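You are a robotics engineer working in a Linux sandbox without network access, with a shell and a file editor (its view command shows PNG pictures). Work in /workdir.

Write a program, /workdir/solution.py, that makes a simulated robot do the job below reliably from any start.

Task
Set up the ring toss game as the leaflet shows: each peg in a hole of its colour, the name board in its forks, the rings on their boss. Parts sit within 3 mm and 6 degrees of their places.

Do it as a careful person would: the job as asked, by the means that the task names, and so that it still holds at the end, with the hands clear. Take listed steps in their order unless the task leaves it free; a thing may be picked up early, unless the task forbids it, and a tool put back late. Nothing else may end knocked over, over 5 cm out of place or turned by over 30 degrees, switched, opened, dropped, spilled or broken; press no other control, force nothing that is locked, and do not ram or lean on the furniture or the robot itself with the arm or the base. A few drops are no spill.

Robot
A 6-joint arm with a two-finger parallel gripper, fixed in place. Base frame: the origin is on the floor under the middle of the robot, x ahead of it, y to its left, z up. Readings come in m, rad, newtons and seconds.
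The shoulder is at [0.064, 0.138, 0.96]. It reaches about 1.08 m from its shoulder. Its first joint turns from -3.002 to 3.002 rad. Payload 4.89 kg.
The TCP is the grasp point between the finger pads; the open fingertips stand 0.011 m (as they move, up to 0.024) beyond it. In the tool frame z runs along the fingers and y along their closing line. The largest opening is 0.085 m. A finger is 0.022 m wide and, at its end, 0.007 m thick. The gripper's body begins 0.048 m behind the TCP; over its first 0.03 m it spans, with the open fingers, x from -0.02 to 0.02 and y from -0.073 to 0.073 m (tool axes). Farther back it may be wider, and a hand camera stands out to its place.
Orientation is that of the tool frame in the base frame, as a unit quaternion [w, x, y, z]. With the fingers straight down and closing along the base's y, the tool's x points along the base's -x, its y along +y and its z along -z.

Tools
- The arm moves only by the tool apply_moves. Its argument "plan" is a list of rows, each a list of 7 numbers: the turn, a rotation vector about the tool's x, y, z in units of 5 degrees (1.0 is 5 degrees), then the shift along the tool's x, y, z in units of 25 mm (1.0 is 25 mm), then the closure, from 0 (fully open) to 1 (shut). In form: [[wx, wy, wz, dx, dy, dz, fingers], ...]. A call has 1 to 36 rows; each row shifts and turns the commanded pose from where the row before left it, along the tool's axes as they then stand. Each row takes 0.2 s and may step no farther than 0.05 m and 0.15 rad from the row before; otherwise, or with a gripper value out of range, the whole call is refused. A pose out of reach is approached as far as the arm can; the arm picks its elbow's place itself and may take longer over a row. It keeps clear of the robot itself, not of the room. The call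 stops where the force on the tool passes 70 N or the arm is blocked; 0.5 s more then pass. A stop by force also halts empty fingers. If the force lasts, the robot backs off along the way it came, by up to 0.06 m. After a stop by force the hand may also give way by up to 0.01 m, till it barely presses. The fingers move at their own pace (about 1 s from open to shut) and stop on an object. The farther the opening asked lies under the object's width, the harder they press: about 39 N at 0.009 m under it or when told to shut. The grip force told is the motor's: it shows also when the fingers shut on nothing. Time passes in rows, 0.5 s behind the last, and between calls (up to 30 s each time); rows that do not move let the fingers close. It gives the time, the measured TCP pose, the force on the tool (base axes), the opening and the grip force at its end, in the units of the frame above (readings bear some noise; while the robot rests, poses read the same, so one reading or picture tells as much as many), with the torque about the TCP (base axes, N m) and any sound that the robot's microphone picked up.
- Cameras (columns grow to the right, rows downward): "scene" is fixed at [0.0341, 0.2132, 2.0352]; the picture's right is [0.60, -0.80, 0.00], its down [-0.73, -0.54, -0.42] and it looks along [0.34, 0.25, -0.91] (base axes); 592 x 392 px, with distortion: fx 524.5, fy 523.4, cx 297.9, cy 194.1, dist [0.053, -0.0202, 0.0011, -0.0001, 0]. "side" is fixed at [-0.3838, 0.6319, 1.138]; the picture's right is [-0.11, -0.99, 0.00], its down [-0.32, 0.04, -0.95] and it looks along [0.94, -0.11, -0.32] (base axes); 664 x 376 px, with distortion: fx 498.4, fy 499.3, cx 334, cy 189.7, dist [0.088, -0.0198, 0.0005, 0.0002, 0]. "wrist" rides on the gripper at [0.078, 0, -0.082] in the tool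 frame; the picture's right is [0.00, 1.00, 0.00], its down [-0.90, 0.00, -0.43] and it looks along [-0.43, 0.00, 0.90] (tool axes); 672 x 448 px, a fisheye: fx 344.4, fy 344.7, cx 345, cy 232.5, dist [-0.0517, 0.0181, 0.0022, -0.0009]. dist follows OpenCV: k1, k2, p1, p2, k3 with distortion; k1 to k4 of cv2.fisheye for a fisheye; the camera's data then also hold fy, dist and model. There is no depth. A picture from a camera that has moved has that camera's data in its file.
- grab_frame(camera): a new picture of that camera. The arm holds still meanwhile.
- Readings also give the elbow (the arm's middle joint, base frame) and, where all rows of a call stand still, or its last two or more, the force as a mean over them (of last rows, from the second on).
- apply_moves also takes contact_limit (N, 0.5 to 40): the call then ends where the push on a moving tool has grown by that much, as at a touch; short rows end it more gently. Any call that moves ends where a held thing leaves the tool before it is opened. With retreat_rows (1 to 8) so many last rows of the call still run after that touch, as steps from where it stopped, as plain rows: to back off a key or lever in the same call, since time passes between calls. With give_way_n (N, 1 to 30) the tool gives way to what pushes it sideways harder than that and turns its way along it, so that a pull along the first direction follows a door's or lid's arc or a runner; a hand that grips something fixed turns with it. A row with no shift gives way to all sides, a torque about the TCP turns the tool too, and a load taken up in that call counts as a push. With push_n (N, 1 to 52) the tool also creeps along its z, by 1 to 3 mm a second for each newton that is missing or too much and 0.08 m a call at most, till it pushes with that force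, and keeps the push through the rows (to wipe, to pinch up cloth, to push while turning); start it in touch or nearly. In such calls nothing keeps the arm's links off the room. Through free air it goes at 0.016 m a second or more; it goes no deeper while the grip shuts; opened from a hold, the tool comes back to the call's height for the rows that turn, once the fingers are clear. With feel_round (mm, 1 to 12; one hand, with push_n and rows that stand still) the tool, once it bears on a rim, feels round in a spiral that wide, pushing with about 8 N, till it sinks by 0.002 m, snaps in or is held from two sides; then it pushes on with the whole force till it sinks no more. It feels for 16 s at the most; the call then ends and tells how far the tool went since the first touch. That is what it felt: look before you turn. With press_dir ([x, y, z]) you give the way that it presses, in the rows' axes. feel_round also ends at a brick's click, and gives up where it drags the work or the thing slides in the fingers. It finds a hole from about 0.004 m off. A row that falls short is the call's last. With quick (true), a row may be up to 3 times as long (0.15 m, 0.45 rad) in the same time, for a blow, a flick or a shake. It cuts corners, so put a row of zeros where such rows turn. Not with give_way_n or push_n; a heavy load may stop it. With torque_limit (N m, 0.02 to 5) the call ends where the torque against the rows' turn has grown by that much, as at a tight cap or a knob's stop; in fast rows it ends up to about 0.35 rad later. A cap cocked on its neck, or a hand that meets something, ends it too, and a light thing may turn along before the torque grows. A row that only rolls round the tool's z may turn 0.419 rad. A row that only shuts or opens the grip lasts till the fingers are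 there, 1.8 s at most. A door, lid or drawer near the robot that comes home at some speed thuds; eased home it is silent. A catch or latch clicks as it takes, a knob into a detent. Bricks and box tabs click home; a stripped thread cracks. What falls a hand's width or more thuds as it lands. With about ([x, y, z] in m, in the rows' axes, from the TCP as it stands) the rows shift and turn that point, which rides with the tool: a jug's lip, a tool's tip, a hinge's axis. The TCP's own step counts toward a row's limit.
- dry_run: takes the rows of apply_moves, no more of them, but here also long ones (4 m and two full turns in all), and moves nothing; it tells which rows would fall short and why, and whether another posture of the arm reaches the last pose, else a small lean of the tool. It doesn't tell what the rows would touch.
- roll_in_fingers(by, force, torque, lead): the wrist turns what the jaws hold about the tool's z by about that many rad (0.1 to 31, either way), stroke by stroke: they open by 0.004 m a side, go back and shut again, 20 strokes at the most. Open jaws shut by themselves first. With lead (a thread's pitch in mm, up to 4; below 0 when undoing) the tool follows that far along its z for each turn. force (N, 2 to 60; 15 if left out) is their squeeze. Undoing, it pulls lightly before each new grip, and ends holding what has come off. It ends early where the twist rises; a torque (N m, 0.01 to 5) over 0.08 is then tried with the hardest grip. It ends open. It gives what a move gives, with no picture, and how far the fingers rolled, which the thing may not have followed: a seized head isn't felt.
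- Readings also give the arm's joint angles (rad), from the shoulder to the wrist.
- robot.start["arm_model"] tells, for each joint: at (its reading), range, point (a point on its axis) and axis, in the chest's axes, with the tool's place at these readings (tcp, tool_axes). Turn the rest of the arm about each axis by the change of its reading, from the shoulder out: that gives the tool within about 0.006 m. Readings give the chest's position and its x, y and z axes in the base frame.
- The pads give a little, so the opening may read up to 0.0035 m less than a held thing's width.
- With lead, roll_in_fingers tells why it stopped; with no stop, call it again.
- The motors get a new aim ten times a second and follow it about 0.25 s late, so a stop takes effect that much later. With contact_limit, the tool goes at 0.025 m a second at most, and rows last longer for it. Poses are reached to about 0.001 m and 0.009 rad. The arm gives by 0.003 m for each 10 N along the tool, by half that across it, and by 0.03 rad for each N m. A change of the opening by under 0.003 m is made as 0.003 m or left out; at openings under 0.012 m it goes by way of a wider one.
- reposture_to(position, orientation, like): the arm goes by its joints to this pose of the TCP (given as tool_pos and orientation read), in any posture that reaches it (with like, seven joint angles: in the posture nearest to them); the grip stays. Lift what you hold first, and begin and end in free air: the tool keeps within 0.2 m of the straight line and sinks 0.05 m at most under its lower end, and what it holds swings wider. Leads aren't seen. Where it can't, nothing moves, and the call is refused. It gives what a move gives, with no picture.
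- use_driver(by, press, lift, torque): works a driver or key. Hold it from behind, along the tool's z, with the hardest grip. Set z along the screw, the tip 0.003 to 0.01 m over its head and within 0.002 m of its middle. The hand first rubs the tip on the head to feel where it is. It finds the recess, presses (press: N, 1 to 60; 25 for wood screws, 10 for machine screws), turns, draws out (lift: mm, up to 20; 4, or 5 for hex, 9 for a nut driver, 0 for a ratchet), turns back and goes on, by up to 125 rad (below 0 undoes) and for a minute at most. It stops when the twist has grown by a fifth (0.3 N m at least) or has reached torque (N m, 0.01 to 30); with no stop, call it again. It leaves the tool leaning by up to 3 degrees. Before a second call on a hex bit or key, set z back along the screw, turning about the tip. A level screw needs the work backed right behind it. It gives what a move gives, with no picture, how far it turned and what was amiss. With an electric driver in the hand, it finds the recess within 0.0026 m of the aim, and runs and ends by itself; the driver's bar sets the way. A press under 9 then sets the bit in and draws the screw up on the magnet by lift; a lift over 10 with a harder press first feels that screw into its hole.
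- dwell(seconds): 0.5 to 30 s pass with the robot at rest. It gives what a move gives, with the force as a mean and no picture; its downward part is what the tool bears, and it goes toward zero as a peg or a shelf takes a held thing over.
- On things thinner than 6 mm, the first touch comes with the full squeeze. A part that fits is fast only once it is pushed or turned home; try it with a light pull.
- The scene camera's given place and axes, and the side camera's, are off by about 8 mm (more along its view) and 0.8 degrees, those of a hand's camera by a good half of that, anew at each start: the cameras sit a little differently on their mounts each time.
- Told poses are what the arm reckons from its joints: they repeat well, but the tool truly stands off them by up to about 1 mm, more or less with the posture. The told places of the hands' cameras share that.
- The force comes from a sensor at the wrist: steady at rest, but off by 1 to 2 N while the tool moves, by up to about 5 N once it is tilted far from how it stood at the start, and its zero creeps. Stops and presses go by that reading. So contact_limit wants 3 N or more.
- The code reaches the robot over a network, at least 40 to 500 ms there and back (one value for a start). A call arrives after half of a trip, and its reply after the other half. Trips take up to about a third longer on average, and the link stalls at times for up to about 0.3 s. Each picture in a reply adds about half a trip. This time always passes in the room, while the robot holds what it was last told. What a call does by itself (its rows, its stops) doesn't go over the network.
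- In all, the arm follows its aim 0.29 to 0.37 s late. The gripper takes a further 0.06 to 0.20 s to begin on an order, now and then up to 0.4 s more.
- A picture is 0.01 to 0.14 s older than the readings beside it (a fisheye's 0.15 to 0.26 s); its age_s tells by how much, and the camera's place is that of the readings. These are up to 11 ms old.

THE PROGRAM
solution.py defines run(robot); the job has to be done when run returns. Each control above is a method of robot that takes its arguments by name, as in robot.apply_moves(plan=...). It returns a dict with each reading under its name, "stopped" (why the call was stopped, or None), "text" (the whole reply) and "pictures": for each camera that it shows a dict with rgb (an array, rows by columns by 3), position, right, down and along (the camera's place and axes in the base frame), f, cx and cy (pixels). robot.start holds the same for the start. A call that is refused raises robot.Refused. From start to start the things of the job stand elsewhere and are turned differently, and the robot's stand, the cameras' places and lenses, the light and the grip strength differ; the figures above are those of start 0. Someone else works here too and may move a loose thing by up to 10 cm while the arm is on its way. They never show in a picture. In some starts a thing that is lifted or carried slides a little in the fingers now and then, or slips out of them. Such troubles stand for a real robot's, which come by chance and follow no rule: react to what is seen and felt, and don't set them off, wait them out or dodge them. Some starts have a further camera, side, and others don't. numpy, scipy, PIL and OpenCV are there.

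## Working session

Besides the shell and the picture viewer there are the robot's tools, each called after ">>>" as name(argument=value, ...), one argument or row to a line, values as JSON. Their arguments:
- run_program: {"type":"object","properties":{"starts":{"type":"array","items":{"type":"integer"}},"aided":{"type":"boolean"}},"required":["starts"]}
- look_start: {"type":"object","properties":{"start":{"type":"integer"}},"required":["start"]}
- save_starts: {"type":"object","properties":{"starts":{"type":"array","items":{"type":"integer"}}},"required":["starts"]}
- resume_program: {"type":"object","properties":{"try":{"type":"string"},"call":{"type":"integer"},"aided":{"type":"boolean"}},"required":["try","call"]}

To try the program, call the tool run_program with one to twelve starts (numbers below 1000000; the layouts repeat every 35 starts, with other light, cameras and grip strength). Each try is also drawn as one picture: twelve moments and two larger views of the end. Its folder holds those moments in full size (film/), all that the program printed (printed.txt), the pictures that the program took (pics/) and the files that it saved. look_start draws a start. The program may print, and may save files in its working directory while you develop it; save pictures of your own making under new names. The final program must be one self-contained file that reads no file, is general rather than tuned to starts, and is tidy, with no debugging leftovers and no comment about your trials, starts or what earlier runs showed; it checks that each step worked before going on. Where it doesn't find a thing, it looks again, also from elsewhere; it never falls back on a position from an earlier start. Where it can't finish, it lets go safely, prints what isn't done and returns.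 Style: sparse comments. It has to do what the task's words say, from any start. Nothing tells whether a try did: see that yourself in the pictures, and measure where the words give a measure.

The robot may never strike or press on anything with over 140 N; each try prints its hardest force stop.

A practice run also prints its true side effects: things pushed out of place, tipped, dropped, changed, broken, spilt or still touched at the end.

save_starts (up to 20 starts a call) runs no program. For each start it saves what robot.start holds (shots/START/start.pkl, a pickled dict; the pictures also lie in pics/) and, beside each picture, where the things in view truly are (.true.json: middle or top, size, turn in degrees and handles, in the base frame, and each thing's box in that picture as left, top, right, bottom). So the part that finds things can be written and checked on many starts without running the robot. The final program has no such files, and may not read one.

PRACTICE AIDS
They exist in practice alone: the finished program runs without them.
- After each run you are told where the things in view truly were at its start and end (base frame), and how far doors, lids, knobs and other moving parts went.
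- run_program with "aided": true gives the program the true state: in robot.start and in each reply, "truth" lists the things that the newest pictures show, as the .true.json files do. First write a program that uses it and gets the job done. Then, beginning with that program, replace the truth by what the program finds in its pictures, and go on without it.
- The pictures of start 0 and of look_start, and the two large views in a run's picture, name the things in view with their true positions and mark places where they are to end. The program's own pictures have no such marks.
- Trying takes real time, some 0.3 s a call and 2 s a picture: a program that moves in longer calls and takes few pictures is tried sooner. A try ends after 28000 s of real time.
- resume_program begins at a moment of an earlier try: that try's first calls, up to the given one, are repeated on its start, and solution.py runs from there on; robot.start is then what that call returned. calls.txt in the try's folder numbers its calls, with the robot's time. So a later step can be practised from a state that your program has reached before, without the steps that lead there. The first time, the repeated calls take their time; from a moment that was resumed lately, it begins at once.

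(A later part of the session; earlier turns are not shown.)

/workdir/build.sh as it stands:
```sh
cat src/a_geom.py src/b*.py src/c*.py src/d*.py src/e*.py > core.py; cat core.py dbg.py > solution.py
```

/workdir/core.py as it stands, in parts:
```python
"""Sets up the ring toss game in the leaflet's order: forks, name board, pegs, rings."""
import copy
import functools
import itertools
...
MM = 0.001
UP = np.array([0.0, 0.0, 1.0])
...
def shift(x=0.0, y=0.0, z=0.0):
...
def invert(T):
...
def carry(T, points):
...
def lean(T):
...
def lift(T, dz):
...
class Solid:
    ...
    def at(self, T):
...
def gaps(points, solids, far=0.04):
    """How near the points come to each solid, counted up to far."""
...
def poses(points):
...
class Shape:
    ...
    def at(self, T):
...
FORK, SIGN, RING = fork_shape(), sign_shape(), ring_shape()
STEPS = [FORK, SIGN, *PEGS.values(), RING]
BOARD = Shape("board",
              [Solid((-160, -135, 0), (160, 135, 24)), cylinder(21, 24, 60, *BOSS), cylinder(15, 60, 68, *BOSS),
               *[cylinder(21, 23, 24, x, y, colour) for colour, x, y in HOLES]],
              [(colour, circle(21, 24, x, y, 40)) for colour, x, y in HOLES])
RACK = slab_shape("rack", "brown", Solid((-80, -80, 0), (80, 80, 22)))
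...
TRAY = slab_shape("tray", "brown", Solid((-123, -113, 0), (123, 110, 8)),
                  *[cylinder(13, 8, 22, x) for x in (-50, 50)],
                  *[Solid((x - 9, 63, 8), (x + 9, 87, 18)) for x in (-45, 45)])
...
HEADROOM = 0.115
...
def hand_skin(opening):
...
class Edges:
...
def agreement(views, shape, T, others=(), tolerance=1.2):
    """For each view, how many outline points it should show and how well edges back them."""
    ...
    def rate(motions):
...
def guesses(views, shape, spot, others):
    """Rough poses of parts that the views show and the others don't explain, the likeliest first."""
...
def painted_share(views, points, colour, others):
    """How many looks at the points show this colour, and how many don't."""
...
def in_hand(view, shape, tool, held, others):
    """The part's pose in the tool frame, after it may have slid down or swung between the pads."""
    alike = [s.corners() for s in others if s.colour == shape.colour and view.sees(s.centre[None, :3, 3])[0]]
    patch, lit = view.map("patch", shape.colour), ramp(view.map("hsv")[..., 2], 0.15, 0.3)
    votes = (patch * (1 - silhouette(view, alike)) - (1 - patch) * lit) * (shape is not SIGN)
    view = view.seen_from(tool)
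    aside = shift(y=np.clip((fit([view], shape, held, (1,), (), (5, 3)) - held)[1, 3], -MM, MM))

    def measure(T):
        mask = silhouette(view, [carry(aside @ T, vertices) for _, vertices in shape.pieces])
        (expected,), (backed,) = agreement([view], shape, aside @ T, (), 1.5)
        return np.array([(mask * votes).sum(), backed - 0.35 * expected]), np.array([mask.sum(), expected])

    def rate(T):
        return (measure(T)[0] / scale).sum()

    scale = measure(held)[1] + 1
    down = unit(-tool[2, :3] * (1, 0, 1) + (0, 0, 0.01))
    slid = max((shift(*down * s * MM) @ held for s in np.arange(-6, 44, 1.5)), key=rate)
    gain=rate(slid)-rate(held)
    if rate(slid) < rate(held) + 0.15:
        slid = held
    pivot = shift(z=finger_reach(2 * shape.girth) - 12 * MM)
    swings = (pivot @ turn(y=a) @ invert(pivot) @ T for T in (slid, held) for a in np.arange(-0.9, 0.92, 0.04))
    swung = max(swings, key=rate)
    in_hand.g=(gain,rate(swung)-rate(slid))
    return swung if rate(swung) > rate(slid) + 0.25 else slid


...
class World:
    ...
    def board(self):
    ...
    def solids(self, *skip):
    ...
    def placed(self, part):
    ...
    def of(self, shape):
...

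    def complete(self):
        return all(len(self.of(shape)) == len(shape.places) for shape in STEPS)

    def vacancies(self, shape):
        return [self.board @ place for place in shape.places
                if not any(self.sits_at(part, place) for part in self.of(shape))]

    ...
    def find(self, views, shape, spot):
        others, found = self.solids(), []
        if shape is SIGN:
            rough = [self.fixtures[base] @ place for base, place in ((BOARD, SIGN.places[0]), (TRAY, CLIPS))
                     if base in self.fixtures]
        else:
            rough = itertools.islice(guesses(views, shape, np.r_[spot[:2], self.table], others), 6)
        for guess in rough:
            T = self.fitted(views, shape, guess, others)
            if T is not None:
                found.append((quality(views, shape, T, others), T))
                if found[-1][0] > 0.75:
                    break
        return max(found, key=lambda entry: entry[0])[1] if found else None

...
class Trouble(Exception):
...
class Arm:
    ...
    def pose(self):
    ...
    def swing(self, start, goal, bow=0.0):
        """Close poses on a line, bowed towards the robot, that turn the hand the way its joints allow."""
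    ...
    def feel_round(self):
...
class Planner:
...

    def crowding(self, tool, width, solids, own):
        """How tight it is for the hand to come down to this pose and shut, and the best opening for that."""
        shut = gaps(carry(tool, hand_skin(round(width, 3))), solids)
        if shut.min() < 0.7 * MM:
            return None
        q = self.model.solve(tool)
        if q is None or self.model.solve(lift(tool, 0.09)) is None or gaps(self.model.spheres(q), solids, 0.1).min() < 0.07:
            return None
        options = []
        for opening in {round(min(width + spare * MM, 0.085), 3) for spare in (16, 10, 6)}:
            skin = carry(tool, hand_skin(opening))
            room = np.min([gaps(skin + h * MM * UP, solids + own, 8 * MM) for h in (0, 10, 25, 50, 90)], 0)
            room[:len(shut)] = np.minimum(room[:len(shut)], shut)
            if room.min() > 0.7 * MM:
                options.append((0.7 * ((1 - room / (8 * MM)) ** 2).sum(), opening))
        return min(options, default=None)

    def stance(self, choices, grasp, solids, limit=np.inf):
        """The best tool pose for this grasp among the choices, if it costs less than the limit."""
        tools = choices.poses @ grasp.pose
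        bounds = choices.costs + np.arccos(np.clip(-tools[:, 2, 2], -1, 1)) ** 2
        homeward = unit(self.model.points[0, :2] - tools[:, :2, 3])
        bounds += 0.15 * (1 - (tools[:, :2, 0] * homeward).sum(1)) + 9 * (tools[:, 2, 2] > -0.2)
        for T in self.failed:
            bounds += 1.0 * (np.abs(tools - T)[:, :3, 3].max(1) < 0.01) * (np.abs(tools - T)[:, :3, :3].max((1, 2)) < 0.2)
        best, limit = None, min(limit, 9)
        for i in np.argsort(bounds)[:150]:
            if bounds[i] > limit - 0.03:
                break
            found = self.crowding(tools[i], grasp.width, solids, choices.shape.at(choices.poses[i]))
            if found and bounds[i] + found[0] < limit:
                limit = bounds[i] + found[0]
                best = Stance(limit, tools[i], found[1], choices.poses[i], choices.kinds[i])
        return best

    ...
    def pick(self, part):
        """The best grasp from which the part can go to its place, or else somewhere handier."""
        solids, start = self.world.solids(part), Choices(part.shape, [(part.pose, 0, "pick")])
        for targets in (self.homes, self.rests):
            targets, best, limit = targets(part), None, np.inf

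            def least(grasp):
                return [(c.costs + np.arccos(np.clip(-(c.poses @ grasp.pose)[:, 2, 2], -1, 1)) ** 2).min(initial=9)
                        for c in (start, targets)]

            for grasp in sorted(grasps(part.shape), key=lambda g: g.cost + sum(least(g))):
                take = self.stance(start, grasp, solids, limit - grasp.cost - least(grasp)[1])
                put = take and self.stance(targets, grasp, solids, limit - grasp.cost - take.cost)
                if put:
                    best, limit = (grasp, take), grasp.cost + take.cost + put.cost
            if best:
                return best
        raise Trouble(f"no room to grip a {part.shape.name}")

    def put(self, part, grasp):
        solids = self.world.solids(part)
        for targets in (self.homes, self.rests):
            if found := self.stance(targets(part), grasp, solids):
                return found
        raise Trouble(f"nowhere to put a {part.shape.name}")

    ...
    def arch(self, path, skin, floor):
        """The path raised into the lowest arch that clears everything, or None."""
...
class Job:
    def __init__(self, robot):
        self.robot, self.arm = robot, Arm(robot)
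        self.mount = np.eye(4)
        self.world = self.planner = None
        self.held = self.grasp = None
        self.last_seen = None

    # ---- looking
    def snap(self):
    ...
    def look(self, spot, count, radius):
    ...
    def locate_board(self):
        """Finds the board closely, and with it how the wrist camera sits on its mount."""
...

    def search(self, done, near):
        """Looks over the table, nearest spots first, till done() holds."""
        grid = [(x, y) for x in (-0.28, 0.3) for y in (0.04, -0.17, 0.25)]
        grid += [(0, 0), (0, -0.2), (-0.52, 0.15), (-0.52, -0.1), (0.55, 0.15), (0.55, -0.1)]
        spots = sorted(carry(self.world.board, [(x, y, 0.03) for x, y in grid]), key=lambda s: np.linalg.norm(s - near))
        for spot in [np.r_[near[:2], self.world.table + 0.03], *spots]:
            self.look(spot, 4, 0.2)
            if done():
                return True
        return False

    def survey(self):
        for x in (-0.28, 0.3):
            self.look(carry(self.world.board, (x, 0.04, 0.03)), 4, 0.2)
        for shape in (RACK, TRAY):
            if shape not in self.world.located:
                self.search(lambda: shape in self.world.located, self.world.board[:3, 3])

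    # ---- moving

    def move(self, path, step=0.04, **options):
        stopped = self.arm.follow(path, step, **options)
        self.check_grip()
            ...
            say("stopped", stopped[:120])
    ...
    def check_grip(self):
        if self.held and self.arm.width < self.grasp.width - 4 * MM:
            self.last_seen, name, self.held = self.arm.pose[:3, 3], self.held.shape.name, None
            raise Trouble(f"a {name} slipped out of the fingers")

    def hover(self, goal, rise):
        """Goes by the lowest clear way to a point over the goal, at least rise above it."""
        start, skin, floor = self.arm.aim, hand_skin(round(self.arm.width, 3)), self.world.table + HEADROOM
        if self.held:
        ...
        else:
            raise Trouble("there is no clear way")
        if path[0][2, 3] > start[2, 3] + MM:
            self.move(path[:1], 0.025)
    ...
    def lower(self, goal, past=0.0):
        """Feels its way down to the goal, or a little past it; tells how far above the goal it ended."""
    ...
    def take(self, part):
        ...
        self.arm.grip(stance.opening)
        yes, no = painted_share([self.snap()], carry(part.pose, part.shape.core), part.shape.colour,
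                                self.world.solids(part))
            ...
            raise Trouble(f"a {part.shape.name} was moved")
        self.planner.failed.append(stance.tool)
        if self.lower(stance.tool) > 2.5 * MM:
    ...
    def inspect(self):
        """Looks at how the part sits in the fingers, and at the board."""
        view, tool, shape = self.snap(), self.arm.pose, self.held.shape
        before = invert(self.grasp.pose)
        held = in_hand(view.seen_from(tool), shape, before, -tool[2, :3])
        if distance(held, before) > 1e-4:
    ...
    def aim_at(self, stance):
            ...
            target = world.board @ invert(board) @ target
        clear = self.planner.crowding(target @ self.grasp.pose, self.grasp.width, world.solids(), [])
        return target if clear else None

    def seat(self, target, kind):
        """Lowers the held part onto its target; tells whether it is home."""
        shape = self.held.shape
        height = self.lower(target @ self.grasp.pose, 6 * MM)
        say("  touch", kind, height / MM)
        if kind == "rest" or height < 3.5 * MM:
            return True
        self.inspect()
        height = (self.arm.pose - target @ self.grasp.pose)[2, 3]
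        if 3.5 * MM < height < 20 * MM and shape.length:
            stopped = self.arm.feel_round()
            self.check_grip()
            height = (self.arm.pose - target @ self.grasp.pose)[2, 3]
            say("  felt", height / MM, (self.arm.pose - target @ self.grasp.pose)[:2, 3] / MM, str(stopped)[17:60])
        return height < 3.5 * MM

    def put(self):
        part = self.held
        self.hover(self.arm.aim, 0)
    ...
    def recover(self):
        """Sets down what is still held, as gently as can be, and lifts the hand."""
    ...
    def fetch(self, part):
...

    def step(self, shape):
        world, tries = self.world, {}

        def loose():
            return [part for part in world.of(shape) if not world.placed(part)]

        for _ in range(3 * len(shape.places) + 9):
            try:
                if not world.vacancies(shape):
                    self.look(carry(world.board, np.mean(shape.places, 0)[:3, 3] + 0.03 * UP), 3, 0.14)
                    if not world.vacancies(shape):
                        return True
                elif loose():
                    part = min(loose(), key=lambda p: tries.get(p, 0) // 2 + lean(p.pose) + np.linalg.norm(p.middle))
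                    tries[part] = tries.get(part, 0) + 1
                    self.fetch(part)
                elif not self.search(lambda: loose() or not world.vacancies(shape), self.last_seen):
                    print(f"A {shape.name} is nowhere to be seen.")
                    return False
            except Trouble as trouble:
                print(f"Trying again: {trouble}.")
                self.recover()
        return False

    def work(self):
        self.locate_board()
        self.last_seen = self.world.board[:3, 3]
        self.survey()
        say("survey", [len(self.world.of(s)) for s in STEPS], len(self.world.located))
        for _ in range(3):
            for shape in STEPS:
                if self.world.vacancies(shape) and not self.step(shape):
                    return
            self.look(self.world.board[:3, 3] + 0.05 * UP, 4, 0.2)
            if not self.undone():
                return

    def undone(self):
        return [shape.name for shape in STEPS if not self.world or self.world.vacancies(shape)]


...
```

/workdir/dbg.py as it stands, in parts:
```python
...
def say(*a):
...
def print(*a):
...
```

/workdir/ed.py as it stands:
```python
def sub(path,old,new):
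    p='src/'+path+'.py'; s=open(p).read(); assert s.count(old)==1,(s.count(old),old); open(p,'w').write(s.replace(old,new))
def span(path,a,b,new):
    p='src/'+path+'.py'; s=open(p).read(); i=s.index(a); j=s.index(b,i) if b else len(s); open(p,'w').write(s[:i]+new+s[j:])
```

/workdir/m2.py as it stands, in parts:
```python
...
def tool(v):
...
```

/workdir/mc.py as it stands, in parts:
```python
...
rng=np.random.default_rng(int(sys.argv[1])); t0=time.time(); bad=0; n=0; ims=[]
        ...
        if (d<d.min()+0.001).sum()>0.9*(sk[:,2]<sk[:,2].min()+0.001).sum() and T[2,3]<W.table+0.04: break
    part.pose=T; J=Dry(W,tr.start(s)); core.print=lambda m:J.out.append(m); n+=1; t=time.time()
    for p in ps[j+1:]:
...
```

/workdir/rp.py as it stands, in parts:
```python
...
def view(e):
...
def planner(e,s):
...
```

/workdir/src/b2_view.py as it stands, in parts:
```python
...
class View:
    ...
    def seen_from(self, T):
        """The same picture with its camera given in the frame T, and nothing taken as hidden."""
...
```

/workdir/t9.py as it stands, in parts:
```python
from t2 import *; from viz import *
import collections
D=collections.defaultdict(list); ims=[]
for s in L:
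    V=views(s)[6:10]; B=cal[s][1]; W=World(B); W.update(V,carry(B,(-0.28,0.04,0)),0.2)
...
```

```bash
cd /workdir && export OMP_NUM_THREADS=1 OPENBLAS_NUM_THREADS=1; python3 - <<'EOF'
from ed import *
sub('b4_find',"    gain=rate(slid)-rate(held)\n","")
sub('b4_find',"    in_hand.g=(gain,rate(swung)-rate(slid))\n","")
sub('b4_find',"rate(held) + 0.15","rate(held) + 0.17")
span('b5_world',"    def complete(","    def vacancies",'''    def missing(self):
        return sum(len(shape.places) for shape in STEPS) - len(self.parts)

    def on_board(self, part):
        return (np.abs(carry(invert(self.board), part.middle))[:2] < BOARD.solids[0].half[:2]).all()

''')
sub('b5_world','''            rough = itertools.islice(guesses(views, shape, np.r_[spot[:2], self.table], others), 6)
''','''            rough = itertools.islice(guesses(views, shape, np.r_[spot[:2], self.table], others), 6)
            rough = itertools.chain(rough, self.vacancies(shape)[:shape is RING])
''')
# planner
sub('d_plan',"def crowding(self, tool, width, solids, own):","def crowding(self, tool, width, solids, own, margin=0.7 * MM):")
sub('d_plan',"if shut.min() < 0.7 * MM:","if shut.min() < margin:")
sub('d_plan',"if room.min() > 0.7 * MM:","if room.min() > margin:")
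sub('d_plan',"def stance(self, choices, grasp, solids, limit=np.inf):","def stance(self, choices, grasp, solids, limit=np.inf, margin=0.7 * MM):")
sub('d_plan',"choices.shape.at(choices.poses[i]))","choices.shape.at(choices.poses[i]), margin)")
sub('d_plan',"np.argsort(bounds)[:150]","np.argsort(bounds)")
sub('d_plan',"0.15 * (1 - (tools[:, :2, 0] * homeward).sum(1)) + 9 * (tools[:, 2, 2] > -0.2)",
 "0.15 * (1 - (tools[:, :2, 0] * homeward).sum(1)) * tools[:, 2, 2] ** 4 + 9 * (tools[:, 2, 2] > -0.2)")
sub('d_plan','''        for targets in (self.homes, self.rests):
            if found := self.stance(targets(part), grasp, solids):''','''        for targets, margin in itertools.product((self.homes, self.rests), (0.7 * MM, -2 * MM)):
            if found := self.stance(targets(part), grasp, solids, margin=margin):''')
# job
sub('e_job',"        self.last_seen = None\n","        self.last_seen = self.doubted = np.zeros(3)\n        self.searched = False\n")
span('e_job',"    def survey(","    # ---- moving",'''    def survey(self):
        for x in (-0.28, 0.3):
            self.look(carry(self.world.board, (x, 0.04, 0.03)), 4, 0.2)
        self.last_seen = self.world.board[:3, 3]
        if not {RACK, TRAY} <= self.world.located:
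            self.search(lambda: {RACK, TRAY} <= self.world.located)

''')
sub('e_job',"def search(self, done, near):","def search(self, done):")
sub('e_job','''        grid = [(x, y) for x in (-0.28''','''        near = self.last_seen
        grid = [(x, y) for x in (-0.28''')
sub('e_job','''            self.last_seen, name, self.held = self.arm.pose[:3, 3], self.held.shape.name, None
''','''            name, self.held = self.held.shape.name, None
            self.last_seen, self.searched = self.arm.pose[:3, 3], False
''')
span('e_job',"        start, skin, floor = self.arm.aim","        if path[0][2, 3] > start",'''        start, skin = self.arm.aim, hand_skin(round(self.arm.width, 3))
        if self.held:
            skin = np.vstack([skin, carry(invert(self.grasp.pose), self.held.shape.skin)])
        floors = [0] if self.held and self.world.missing() == 1 else [HEADROOM, 0]
        for floor, bow in itertools.product(floors, (0, 0.05, 0.1, 0.2)):
            line = self.arm.swing(start, lift(goal, rise), bow)
            if path := line and self.planner.arch(line, skin, self.world.table + floor):
                break
        else:
            raise Trouble("there is no clear way")
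''')
span('e_job',"        yes, no = painted_share([self.snap()]","        self.planner.failed.append",'''        (expected,), (backed,) = agreement([self.snap()], part.shape, part.pose, self.world.solids(part), 2.0)
        if expected > 20 and backed < 0.45 * expected and np.linalg.norm(part.middle - self.doubted) > 2 * MM:
            self.doubted = part.middle
            raise Trouble(f"a {part.shape.name} was moved")
''')
sub('e_job',"held = in_hand(view.seen_from(tool), shape, before, -tool[2, :3])","held = before if shape is RING else in_hand(view, shape, tool, before, self.world.solids())")
sub('e_job','"""Looks at how the part sits in the fingers, and at the board."""','"""Looks at how the part sits in the fingers; gives the picture."""')
sub('e_job',"self.grasp.width, world.solids(), [])","self.grasp.width, world.solids(), [], -2 * MM)")
span('e_job',"    def seat(","    def put(",'''    def seat(self, target, kind):
        """Lowers the held part onto its target; tells whether it is in far enough to be let go."""
        shape = self.held.shape
        slack = {SIGN: 10, RING: 6}.get(shape, 9) * MM
        height = self.lower(target @ self.grasp.pose, 6 * MM)
        say("  touch", kind, height / MM)
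        if kind == "rest" or height < slack:
            return True
        self.inspect()
        height = (self.arm.pose - target @ self.grasp.pose)[2, 3]
        if slack < height < 20 * MM and shape.length:
            stopped = self.arm.feel_round()
            self.check_grip()
            height = (self.arm.pose - target @ self.grasp.pose)[2, 3]
            say("  felt", height / MM, (self.arm.pose - target @ self.grasp.pose)[:2, 3] / MM, str(stopped)[17:60])
        return height < slack

''')
span('e_job',"    def step(","    def undone",'''    def step(self, shape):
        world, tries = self.world, collections.Counter()

        def loose():
            return [part for part in world.of(shape) if not world.placed(part)]

        def awkwardness(part):
            return tries[part] // 2 + lean(part.pose) - 2 * world.on_board(part) + np.linalg.norm(part.middle)

        for _ in range(3 * len(shape.places) + 12):
            try:
                if world.missing() and not self.searched:
                    self.searched = not self.search(lambda: not world.missing())
                elif not world.vacancies(shape):
                    self.look(carry(world.board, np.mean(shape.places, 0)[:3, 3] + 0.03 * UP), 3, 0.14)
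                    if not world.vacancies(shape):
                        return True
                elif loose():
                    part = min(loose(), key=awkwardness)
                    tries[part] += 1
                    self.fetch(part)
                elif not self.search(lambda: loose() or not world.vacancies(shape)):
                    print(f"A {shape.name} is nowhere to be seen.")
                    return False
            except Trouble as trouble:
                print(f"Trying again: {trouble}.")
                self.recover()
        return False

    def work(self):
        self.locate_board()
        self.survey()
        say("survey", [len(self.world.of(s)) for s in STEPS], [k.name for k in self.world.located])
        for _ in range(3):
            for shape in STEPS:
                if self.world.vacancies(shape) and not self.step(shape):
                    return
            self.look(self.world.board[:3, 3] + 0.05 * UP, 4, 0.2)
            if not self.undone():
                return

''')
sub('e_job','''            self.look(spot, 4, 0.2)
            if done():''','''            self.look(spot, 4, 0.2)
            say("search", [len(self.world.of(s)) for s in STEPS])
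            if done():''')
sub('a_geom',"import copy\n","import collections\nimport copy\n")
s=open('mc.py').read()
s=s.replace("    part.pose=T; J=","""    if sh.length and rng.random()<0.5:   # rolled till it meets something
        d=np.cross(T[:3,2],UP)*rng.choice([-1,1])*0.002; up=[o for o in oth if o.centre[2,3]+o.half[2]>T[2,3]]
        for _ in range(30):
            U=shift(*d)@T
            if gaps(carry(U,sh.skin),up).min()<0 or gaps(carry(U,[[0,0,sh.length/2]]),oth).min()>sh.girth+0.002: break
            T=U
    part.pose=T; J=""")
open('mc.py','w').write(s)
EOF
sh build.sh; (python3 mc.py 1 500 > d0.txt 2>&1 &); python3 mc.py 2 500 > d1.txt 2>&1; sleep 45; cat d0.txt d1.txt | cut -c1-200
```

```text
Traceback (most recent call last):
  File "/workdir/mc.py", line 26, in <module>
    if not W.placed(part): J.take(part); J.put()
                           ~~~~~~^^^^^^
  File "/workdir/core.py", line 1466, in take
    (expected,), (backed,) = agreement([self.snap()], part.shape, part.pose, self.world.solids(part), 2.0)
                             ~~~~~~~~~^^^^^^^^^^^^^^^^^^^^^^^^^^^^^^^^^^^^^^^^^^^^^^^^^^^^^^^^^^^^^^^^^^^^
  File "/workdir/core.py", line 525, in agreement
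    found = [Edges(v, shape, T, 3, others) for v in views]
             ~~~~~^^^^^^^^^^^^^^^^^^^^^^^^
  File "/workdir/core.py", line 458, in __init__
    points, normals, colours = outline(view, shape, T, spacing)
                               ~~~~~~~^^^^^^^^^^^^^^^^^^^^^^^^^
  File "/workdir/core.py", line 419, in outline
    pixels = view.project(carry(T, vertices))
             ^^^^^^^^^^^^
AttributeError: 'NoneType' object has no attribute 'project'
Traceback (most recent call last):
  File "/workdir/mc.py", line 26, in <module>
    if not W.placed(part): J.take(part); J.put()
                           ~~~~~~^^^^^^
  File "/workdir/core.py", line 1466, in take
    (expected,), (backed,) = agreement([self.snap()], part.shape, part.pose, self.world.solids(part), 2.0)
                             ~~~~~~~~~^^^^^^^^^^^^^^^^^^^^^^^^^^^^^^^^^^^^^^^^^^^^^^^^^^^^^^^^^^^^^^^^^^^^
  File "/workdir/core.py", line 525, in agreement
    found = [Edges(v, shape, T, 3, others) for v in views]
             ~~~~~^^^^^^^^^^^^^^^^^^^^^^^^
  File "/workdir/core.py", line 458, in __init__
    points, normals, colours = outline(view, shape, T, spacing)
                               ~~~~~~~^^^^^^^^^^^^^^^^^^^^^^^^^
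  File "/workdir/core.py", line 419, in outline
    pixels = view.project(carry(T, vertices))
             ^^^^^^^^^^^^
AttributeError: 'NoneType' object has no attribute 'project'
```

```bash
cd /workdir && export OMP_NUM_THREADS=1 OPENBLAS_NUM_THREADS=1; sed -i 's/^core.painted_share=.*/core.agreement=lambda *a:([100],[100])/' dry.py; (python3 mc.py 1 480 > d0.txt 2>&1 &); python3 mc.py 2 480 > d1.txt 2>&1; sleep 45; cat d0.txt d1.txt | cut -c1-200
```

```text
14 blue peg xyz [-298.7   29.2   30. ] axis [-0.5 -0.8  0. ] no room to grip a blue peg [] 20s
12 blue peg xyz [-330.9   58.7   30. ] axis [ 1.  -0.2  0. ] no room to grip a blue peg [] 17s
11 blue peg xyz [26.  78.7 32. ] axis [-0.9 -0.4  0. ] no room to grip a blue peg [] 24s
16 blue peg xyz [-334.8  128.5    8. ] axis [-1.  0.  0.] no room to grip a blue peg [] 15s
11 blue peg xyz [-295.    48.6   30. ] axis [-0.9  0.3  0. ] no room to grip a blue peg [] 19s
5 of 53
28 blue peg xyz [-191.2   93.2    8. ] axis [0.1 1.  0. ] no room to grip a blue peg [] 25s
1 of 32
```

```bash
cd /workdir && sh build.sh && wc -l src/*.py solution.py && ls runs | tail -12
```

```text
   159 src/a_geom.py
   125 src/b1_model.py
   128 src/b2_view.py
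   163 src/b3_fit.py
   219 src/b4_find.py
   170 src/b5_world.py
   134 src/c_arm.py
   224 src/d_plan.py
   310 src/e_job.py
  1664 solution.py
  3296 total
011_start0
011_start1
012_start0
012_start1
013_start13
013_start15
013_start20
013_start22
013_start27
013_start34
013_start4
013_start9
```

```bash
cd /workdir && cat src/e_job.py
```

```text
# ---------------------------------------------------------------- the job

class Job:
    def __init__(self, robot):
        self.robot, self.arm = robot, Arm(robot)
        self.mount = np.eye(4)
        self.world = self.planner = None
        self.held = self.grasp = None
        self.last_seen = self.doubted = np.zeros(3)
        self.searched = False

    # ---- looking

    def snap(self):
        picture = self.robot.grab_frame(camera="wrist")["pictures"]["wrist"]
        return View(picture, self.mount, [s.at(self.arm.pose) for s in finger_solids(self.arm.width)])

    def views(self, spot, count, reach=0.2):
        views = []
        for tool in self.planner.viewpoints(spot, count, self.arm.aim, reach):
            self.hover(tool, 0)
            if distance(tool, self.arm.aim) > 5 * MM:
                self.move([tool])
            views.append(self.snap())
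        return views

    def look(self, spot, count, radius):
        self.world.update(self.views(spot, count, 0.2 + radius / 2), spot, radius)

    def spot_board(self):
        """The board's rough pose, from any camera."""
        pictures, home = dict(self.robot.start["pictures"]), self.arm.aim
        for angle in (0, 0.5, 1.0, 1.5, -0.5, -1.0, -1.5):
            if angle:
                self.arm.follow(self.arm.swing(self.arm.aim, turn(z=angle) @ home))
                pictures = {name: self.robot.grab_frame(camera=name)["pictures"][name] for name in pictures}
            found = []
            for view in map(View, pictures.values()):
                heights = [z for z in view.eye[2] - np.geomspace(0.15, 1.7, 45) if 0.55 < z < 0.95]
                found.append(search_board(view, heights, (0.3, 0.3 * np.sign(angle + 0.1)), 0.8))
            score, board = max(found, key=lambda entry: entry[0])
            if score > 3.3:
                return board
        raise Trouble("the board is nowhere to be seen")

    def locate_board(self):
        """Finds the board closely, and with it how the wrist camera sits on its mount."""
        board = self.spot_board()
        for count, reach in ((1, 0.4), (6, 0.25), (6, 0.25), (6, 0.28)):
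            self.world = World(board)
            self.planner = Planner(self.arm.model, self.world)
            sightings = []
            for view in self.views(carry(board, (-0.035, -0.01, BOARD_TOP)), count, reach):
                heights = board[2, 3] + np.arange(-0.07, 0.08, 0.02) * (1 if count == 1 else 0.3)
                score, rough = search_board(view, heights, board[:2, 3], 0.33)
                if score > 2.5:
                    rough = fit([view], BOARD, rough, FREE, (), (10, 5, 2), 0.01)
                    sightings.append(Edges(view, BOARD, rough, 2))
                    board = shift(*rough[:3, 3]) @ turn(z=heading(rough))
            if len(sightings) > 3:
                mount, fine, error = calibrate(sightings, board)
                say("calibration", len(sightings), error, mount[:3, 3] / MM, fine[:3, 3] / MM)
                if error < 0.8:
                    self.mount, self.world.fixtures[BOARD] = mount, fine
                    return
        raise Trouble("the board can't be made out")

    def search(self, done):
        """Looks over the table, nearest spots first, till done() holds."""
        near = self.last_seen
        grid = [(x, y) for x in (-0.28, 0.3) for y in (0.04, -0.17, 0.25)]
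        grid += [(0, 0), (0, -0.2), (-0.52, 0.15), (-0.52, -0.1), (0.55, 0.15), (0.55, -0.1)]
        spots = sorted(carry(self.world.board, [(x, y, 0.03) for x, y in grid]), key=lambda s: np.linalg.norm(s - near))
        for spot in [np.r_[near[:2], self.world.table + 0.03], *spots]:
            self.look(spot, 4, 0.2)
            say("search", [len(self.world.of(s)) for s in STEPS])
            if done():
                return True
        return False

    def survey(self):
        for x in (-0.28, 0.3):
            self.look(carry(self.world.board, (x, 0.04, 0.03)), 4, 0.2)
        self.last_seen = self.world.board[:3, 3]
        if not {RACK, TRAY} <= self.world.located:
            self.search(lambda: {RACK, TRAY} <= self.world.located)

    # ---- moving

    def move(self, path, step=0.04, **options):
        stopped = self.arm.follow(path, step, **options)
        self.check_grip()
        if stopped and "as much as was asked" not in stopped:
            say("stopped", stopped[:120])
        if stopped and not options:
            raise Trouble("the arm was stopped")
        return stopped

    def check_grip(self):
        if self.held and self.arm.width < self.grasp.width - 4 * MM:
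            name, self.held = self.held.shape.name, None
            self.last_seen, self.searched = self.arm.pose[:3, 3], False
            raise Trouble(f"a {name} slipped out of the fingers")

    def hover(self, goal, rise):
        """Goes by the lowest clear way to a point over the goal, at least rise above it."""
        start, skin = self.arm.aim, hand_skin(round(self.arm.width, 3))
        if self.held:
            skin = np.vstack([skin, carry(invert(self.grasp.pose), self.held.shape.skin)])
        floors = [0] if self.held and self.world.missing() == 1 else [HEADROOM, 0]
        for floor, bow in itertools.product(floors, (0, 0.05, 0.1, 0.2)):
            line = self.arm.swing(start, lift(goal, rise), bow)
            if path := line and self.planner.arch(line, skin, self.world.table + floor):
                break
        else:
            raise Trouble("there is no clear way")
        if path[0][2, 3] > start[2, 3] + MM:
            self.move(path[:1], 0.025)
        if not np.allclose(path[0], path[-1], atol=1e-4):
            self.move(path[1:], 0.03 if self.held else 0.045)

    def lower(self, goal, past=0.0):
        """Feels its way down to the goal, or a little past it; tells how far above the goal it ended."""
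        self.move([at_height(goal, self.arm.aim[2, 3])], 0.01)
        for _ in range(4):
            before = self.arm.pose[2, 3]
            stopped = self.move([lift(goal, -past)], 0.004, contact_limit=4)
            height = self.arm.pose[2, 3] - goal[2, 3]
            if not stopped or height < 2 * MM or before - self.arm.pose[2, 3] < MM:
                break
        return height

    def rise(self, height):
        self.move([lift(self.arm.aim, height)], 0.007)

    # ---- handling

    def take(self, part):
        grasp, stance = self.planner.pick(part)
        say("take", part.shape.name, grasp.width / MM, stance.opening / MM, np.degrees(lean(part.pose)),
            np.degrees(np.pi - lean(stance.tool)), grasp.cost, stance.cost)
        self.hover(stance.tool, 0.03)
        self.arm.grip(stance.opening)
        (expected,), (backed,) = agreement([self.snap()], part.shape, part.pose, self.world.solids(part), 2.0)
        if expected > 20 and backed < 0.45 * expected and np.linalg.norm(part.middle - self.doubted) > 2 * MM:
            self.doubted = part.middle
            raise Trouble(f"a {part.shape.name} was moved")
        self.planner.failed.append(stance.tool)
        if self.lower(stance.tool) > 2.5 * MM:
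            raise Trouble(f"something is in the way of a {part.shape.name}")
        self.arm.grip(0)
        width, pose = self.arm.width, stance.part
        if abs(width - grasp.width) > 4.5 * MM:
            self.arm.grip(stance.opening)
            raise Trouble(f"the fingers missed a {part.shape.name}")
        self.planner.failed.pop()
        if part.shape is FORK and grasp.width < 0.03 and (width > 21 * MM) != (grasp.width > 21 * MM):
            pose = pose @ turn(z=np.pi / 2)
        # The pads centre the part and square it to themselves.
        error = invert(stance.tool) @ self.arm.pose
        planned = invert(pose) @ stance.tool
        self.grasp = Grasp(planned @ shift(error[0, 3], 0, error[2, 3]) @ turn(y=rotvec(error)[1]), width, 0)
        self.held = part
        self.world.parts.remove(part)
        self.rise(0.025)

    def inspect(self):
        """Looks at how the part sits in the fingers; gives the picture."""
        view, tool, shape = self.snap(), self.arm.pose, self.held.shape
        before = invert(self.grasp.pose)
        held = before if shape is RING else in_hand(view, shape, tool, before, self.world.solids())
        if distance(held, before) > 1e-4:
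            say("  in hand", (held - before)[:3, 3] / MM, np.degrees(rotvec(held @ invert(before))[1]))
        self.grasp.pose = invert(held)
        view.hand += shape.at(tool @ held)
        return view

    def aim_at(self, stance):
        """Brings the part over the stance's target; the target, or None if it has to be chosen anew."""
        world, target = self.world, stance.part
        self.hover(target @ self.grasp.pose, 0.055)
        view, board = self.inspect(), world.board
        if world.track_board([view], stance.kind == "place"):
            return None
        if stance.kind == "place":
            target = world.board @ invert(board) @ target
        clear = self.planner.crowding(target @ self.grasp.pose, self.grasp.width, world.solids(), [], -2 * MM)
        return target if clear else None

    def seat(self, target, kind):
        """Lowers the held part onto its target; tells whether it is in far enough to be let go."""
        shape = self.held.shape
        slack = {SIGN: 10, RING: 6}.get(shape, 9) * MM
        height = self.lower(target @ self.grasp.pose, 6 * MM)
        say("  touch", kind, height / MM)
        if kind == "rest" or height < slack:
            return True
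        self.inspect()
        height = (self.arm.pose - target @ self.grasp.pose)[2, 3]
        if slack < height < 20 * MM and shape.length:
            stopped = self.arm.feel_round()
            self.check_grip()
            height = (self.arm.pose - target @ self.grasp.pose)[2, 3]
            say("  felt", height / MM, (self.arm.pose - target @ self.grasp.pose)[:2, 3] / MM, str(stopped)[17:60])
        return height < slack

    def put(self):
        part = self.held
        self.hover(self.arm.aim, 0)
        self.inspect()
        for x, y in ((0, 0), (0, 0), (2, 0), (-2, 0), (0, 2), (0, -2), (3, 2), (-3, -2)):
            stance = self.planner.put(part, self.grasp)
            say("put", stance.kind, np.degrees(np.pi - lean(stance.tool)), stance.cost)
            target = self.aim_at(stance)
            if target is None:
                continue
            if self.seat(shift(*self.world.board[:3, :2] @ (x * MM, y * MM)) @ target, stance.kind):
                self.release(stance.opening, target)
                return
            self.rise(0.025)
        raise Trouble(f"a {part.shape.name} won't go in")

    def release(self, opening, pose):
        part, self.held = self.held, None
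        part.pose = pose
        self.world.parts.append(part)
        self.arm.grip(opening)
        self.rise(0.03)

    def recover(self):
        """Sets down what is still held, as gently as can be, and lifts the hand."""
        if self.held:
            try:
                stance = self.planner.stance(self.planner.rests(self.held), self.grasp, self.world.solids())
                if stance:
                    self.hover(stance.tool, 0.03)
                self.lower(stance.tool if stance else at_height(self.arm.aim, self.world.table), 6 * MM)
                self.release(self.grasp.width + 0.012, self.arm.pose @ invert(self.grasp.pose))
            except Trouble:
                self.held = None
        if self.arm.width < 0.012:
            self.arm.grip(0.012)
        if self.arm.aim[2, 3] < self.world.table + HEADROOM:
            self.arm.follow([lift(self.arm.aim, 0.03)], 0.007)

    # ---- the leaflet's steps

    def fetch(self, part):
        self.last_seen = part.middle
        self.look(part.middle, 2 if lean(part.pose) < 0.1 else 4, 0.02)
        if part in self.world.parts and not self.world.placed(part):
            self.take(part)
            self.put()

    def step(self, shape):
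        world, tries = self.world, collections.Counter()

        def loose():
            return [part for part in world.of(shape) if not world.placed(part)]

        def awkwardness(part):
            return tries[part] // 2 + lean(part.pose) - 2 * world.on_board(part) + np.linalg.norm(part.middle)

        for _ in range(3 * len(shape.places) + 12):
            try:
                if world.missing() and not self.searched:
                    self.searched = not self.search(lambda: not world.missing())
                elif not world.vacancies(shape):
                    self.look(carry(world.board, np.mean(shape.places, 0)[:3, 3] + 0.03 * UP), 3, 0.14)
                    if not world.vacancies(shape):
                        return True
                elif loose():
                    part = min(loose(), key=awkwardness)
                    tries[part] += 1
                    self.fetch(part)
                elif not self.search(lambda: loose() or not world.vacancies(shape)):
                    print(f"A {shape.name} is nowhere to be seen.")
                    return False
            except Trouble as trouble:
                print(f"Trying again: {trouble}.")
                self.recover()
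        return False

    def work(self):
        self.locate_board()
        self.survey()
        say("survey", [len(self.world.of(s)) for s in STEPS], [k.name for k in self.world.located])
        for _ in range(3):
            for shape in STEPS:
                if self.world.vacancies(shape) and not self.step(shape):
                    return
            self.look(self.world.board[:3, 3] + 0.05 * UP, 4, 0.2)
            if not self.undone():
                return

    def undone(self):
        return [shape.name for shape in STEPS if not self.world or self.world.vacancies(shape)]


def run(robot):
    job = Job(robot)
    DEBUG.start(job)
    try:
        job.work()
    except (Trouble, robot.Refused) as trouble:
        print(f"Stopping: {trouble}.")
        if job.world:
            job.recover()
    print("Not done: " + ", ".join(job.undone()) + "." if job.undone() else "The game is set up.")
    DEBUG.end()
```

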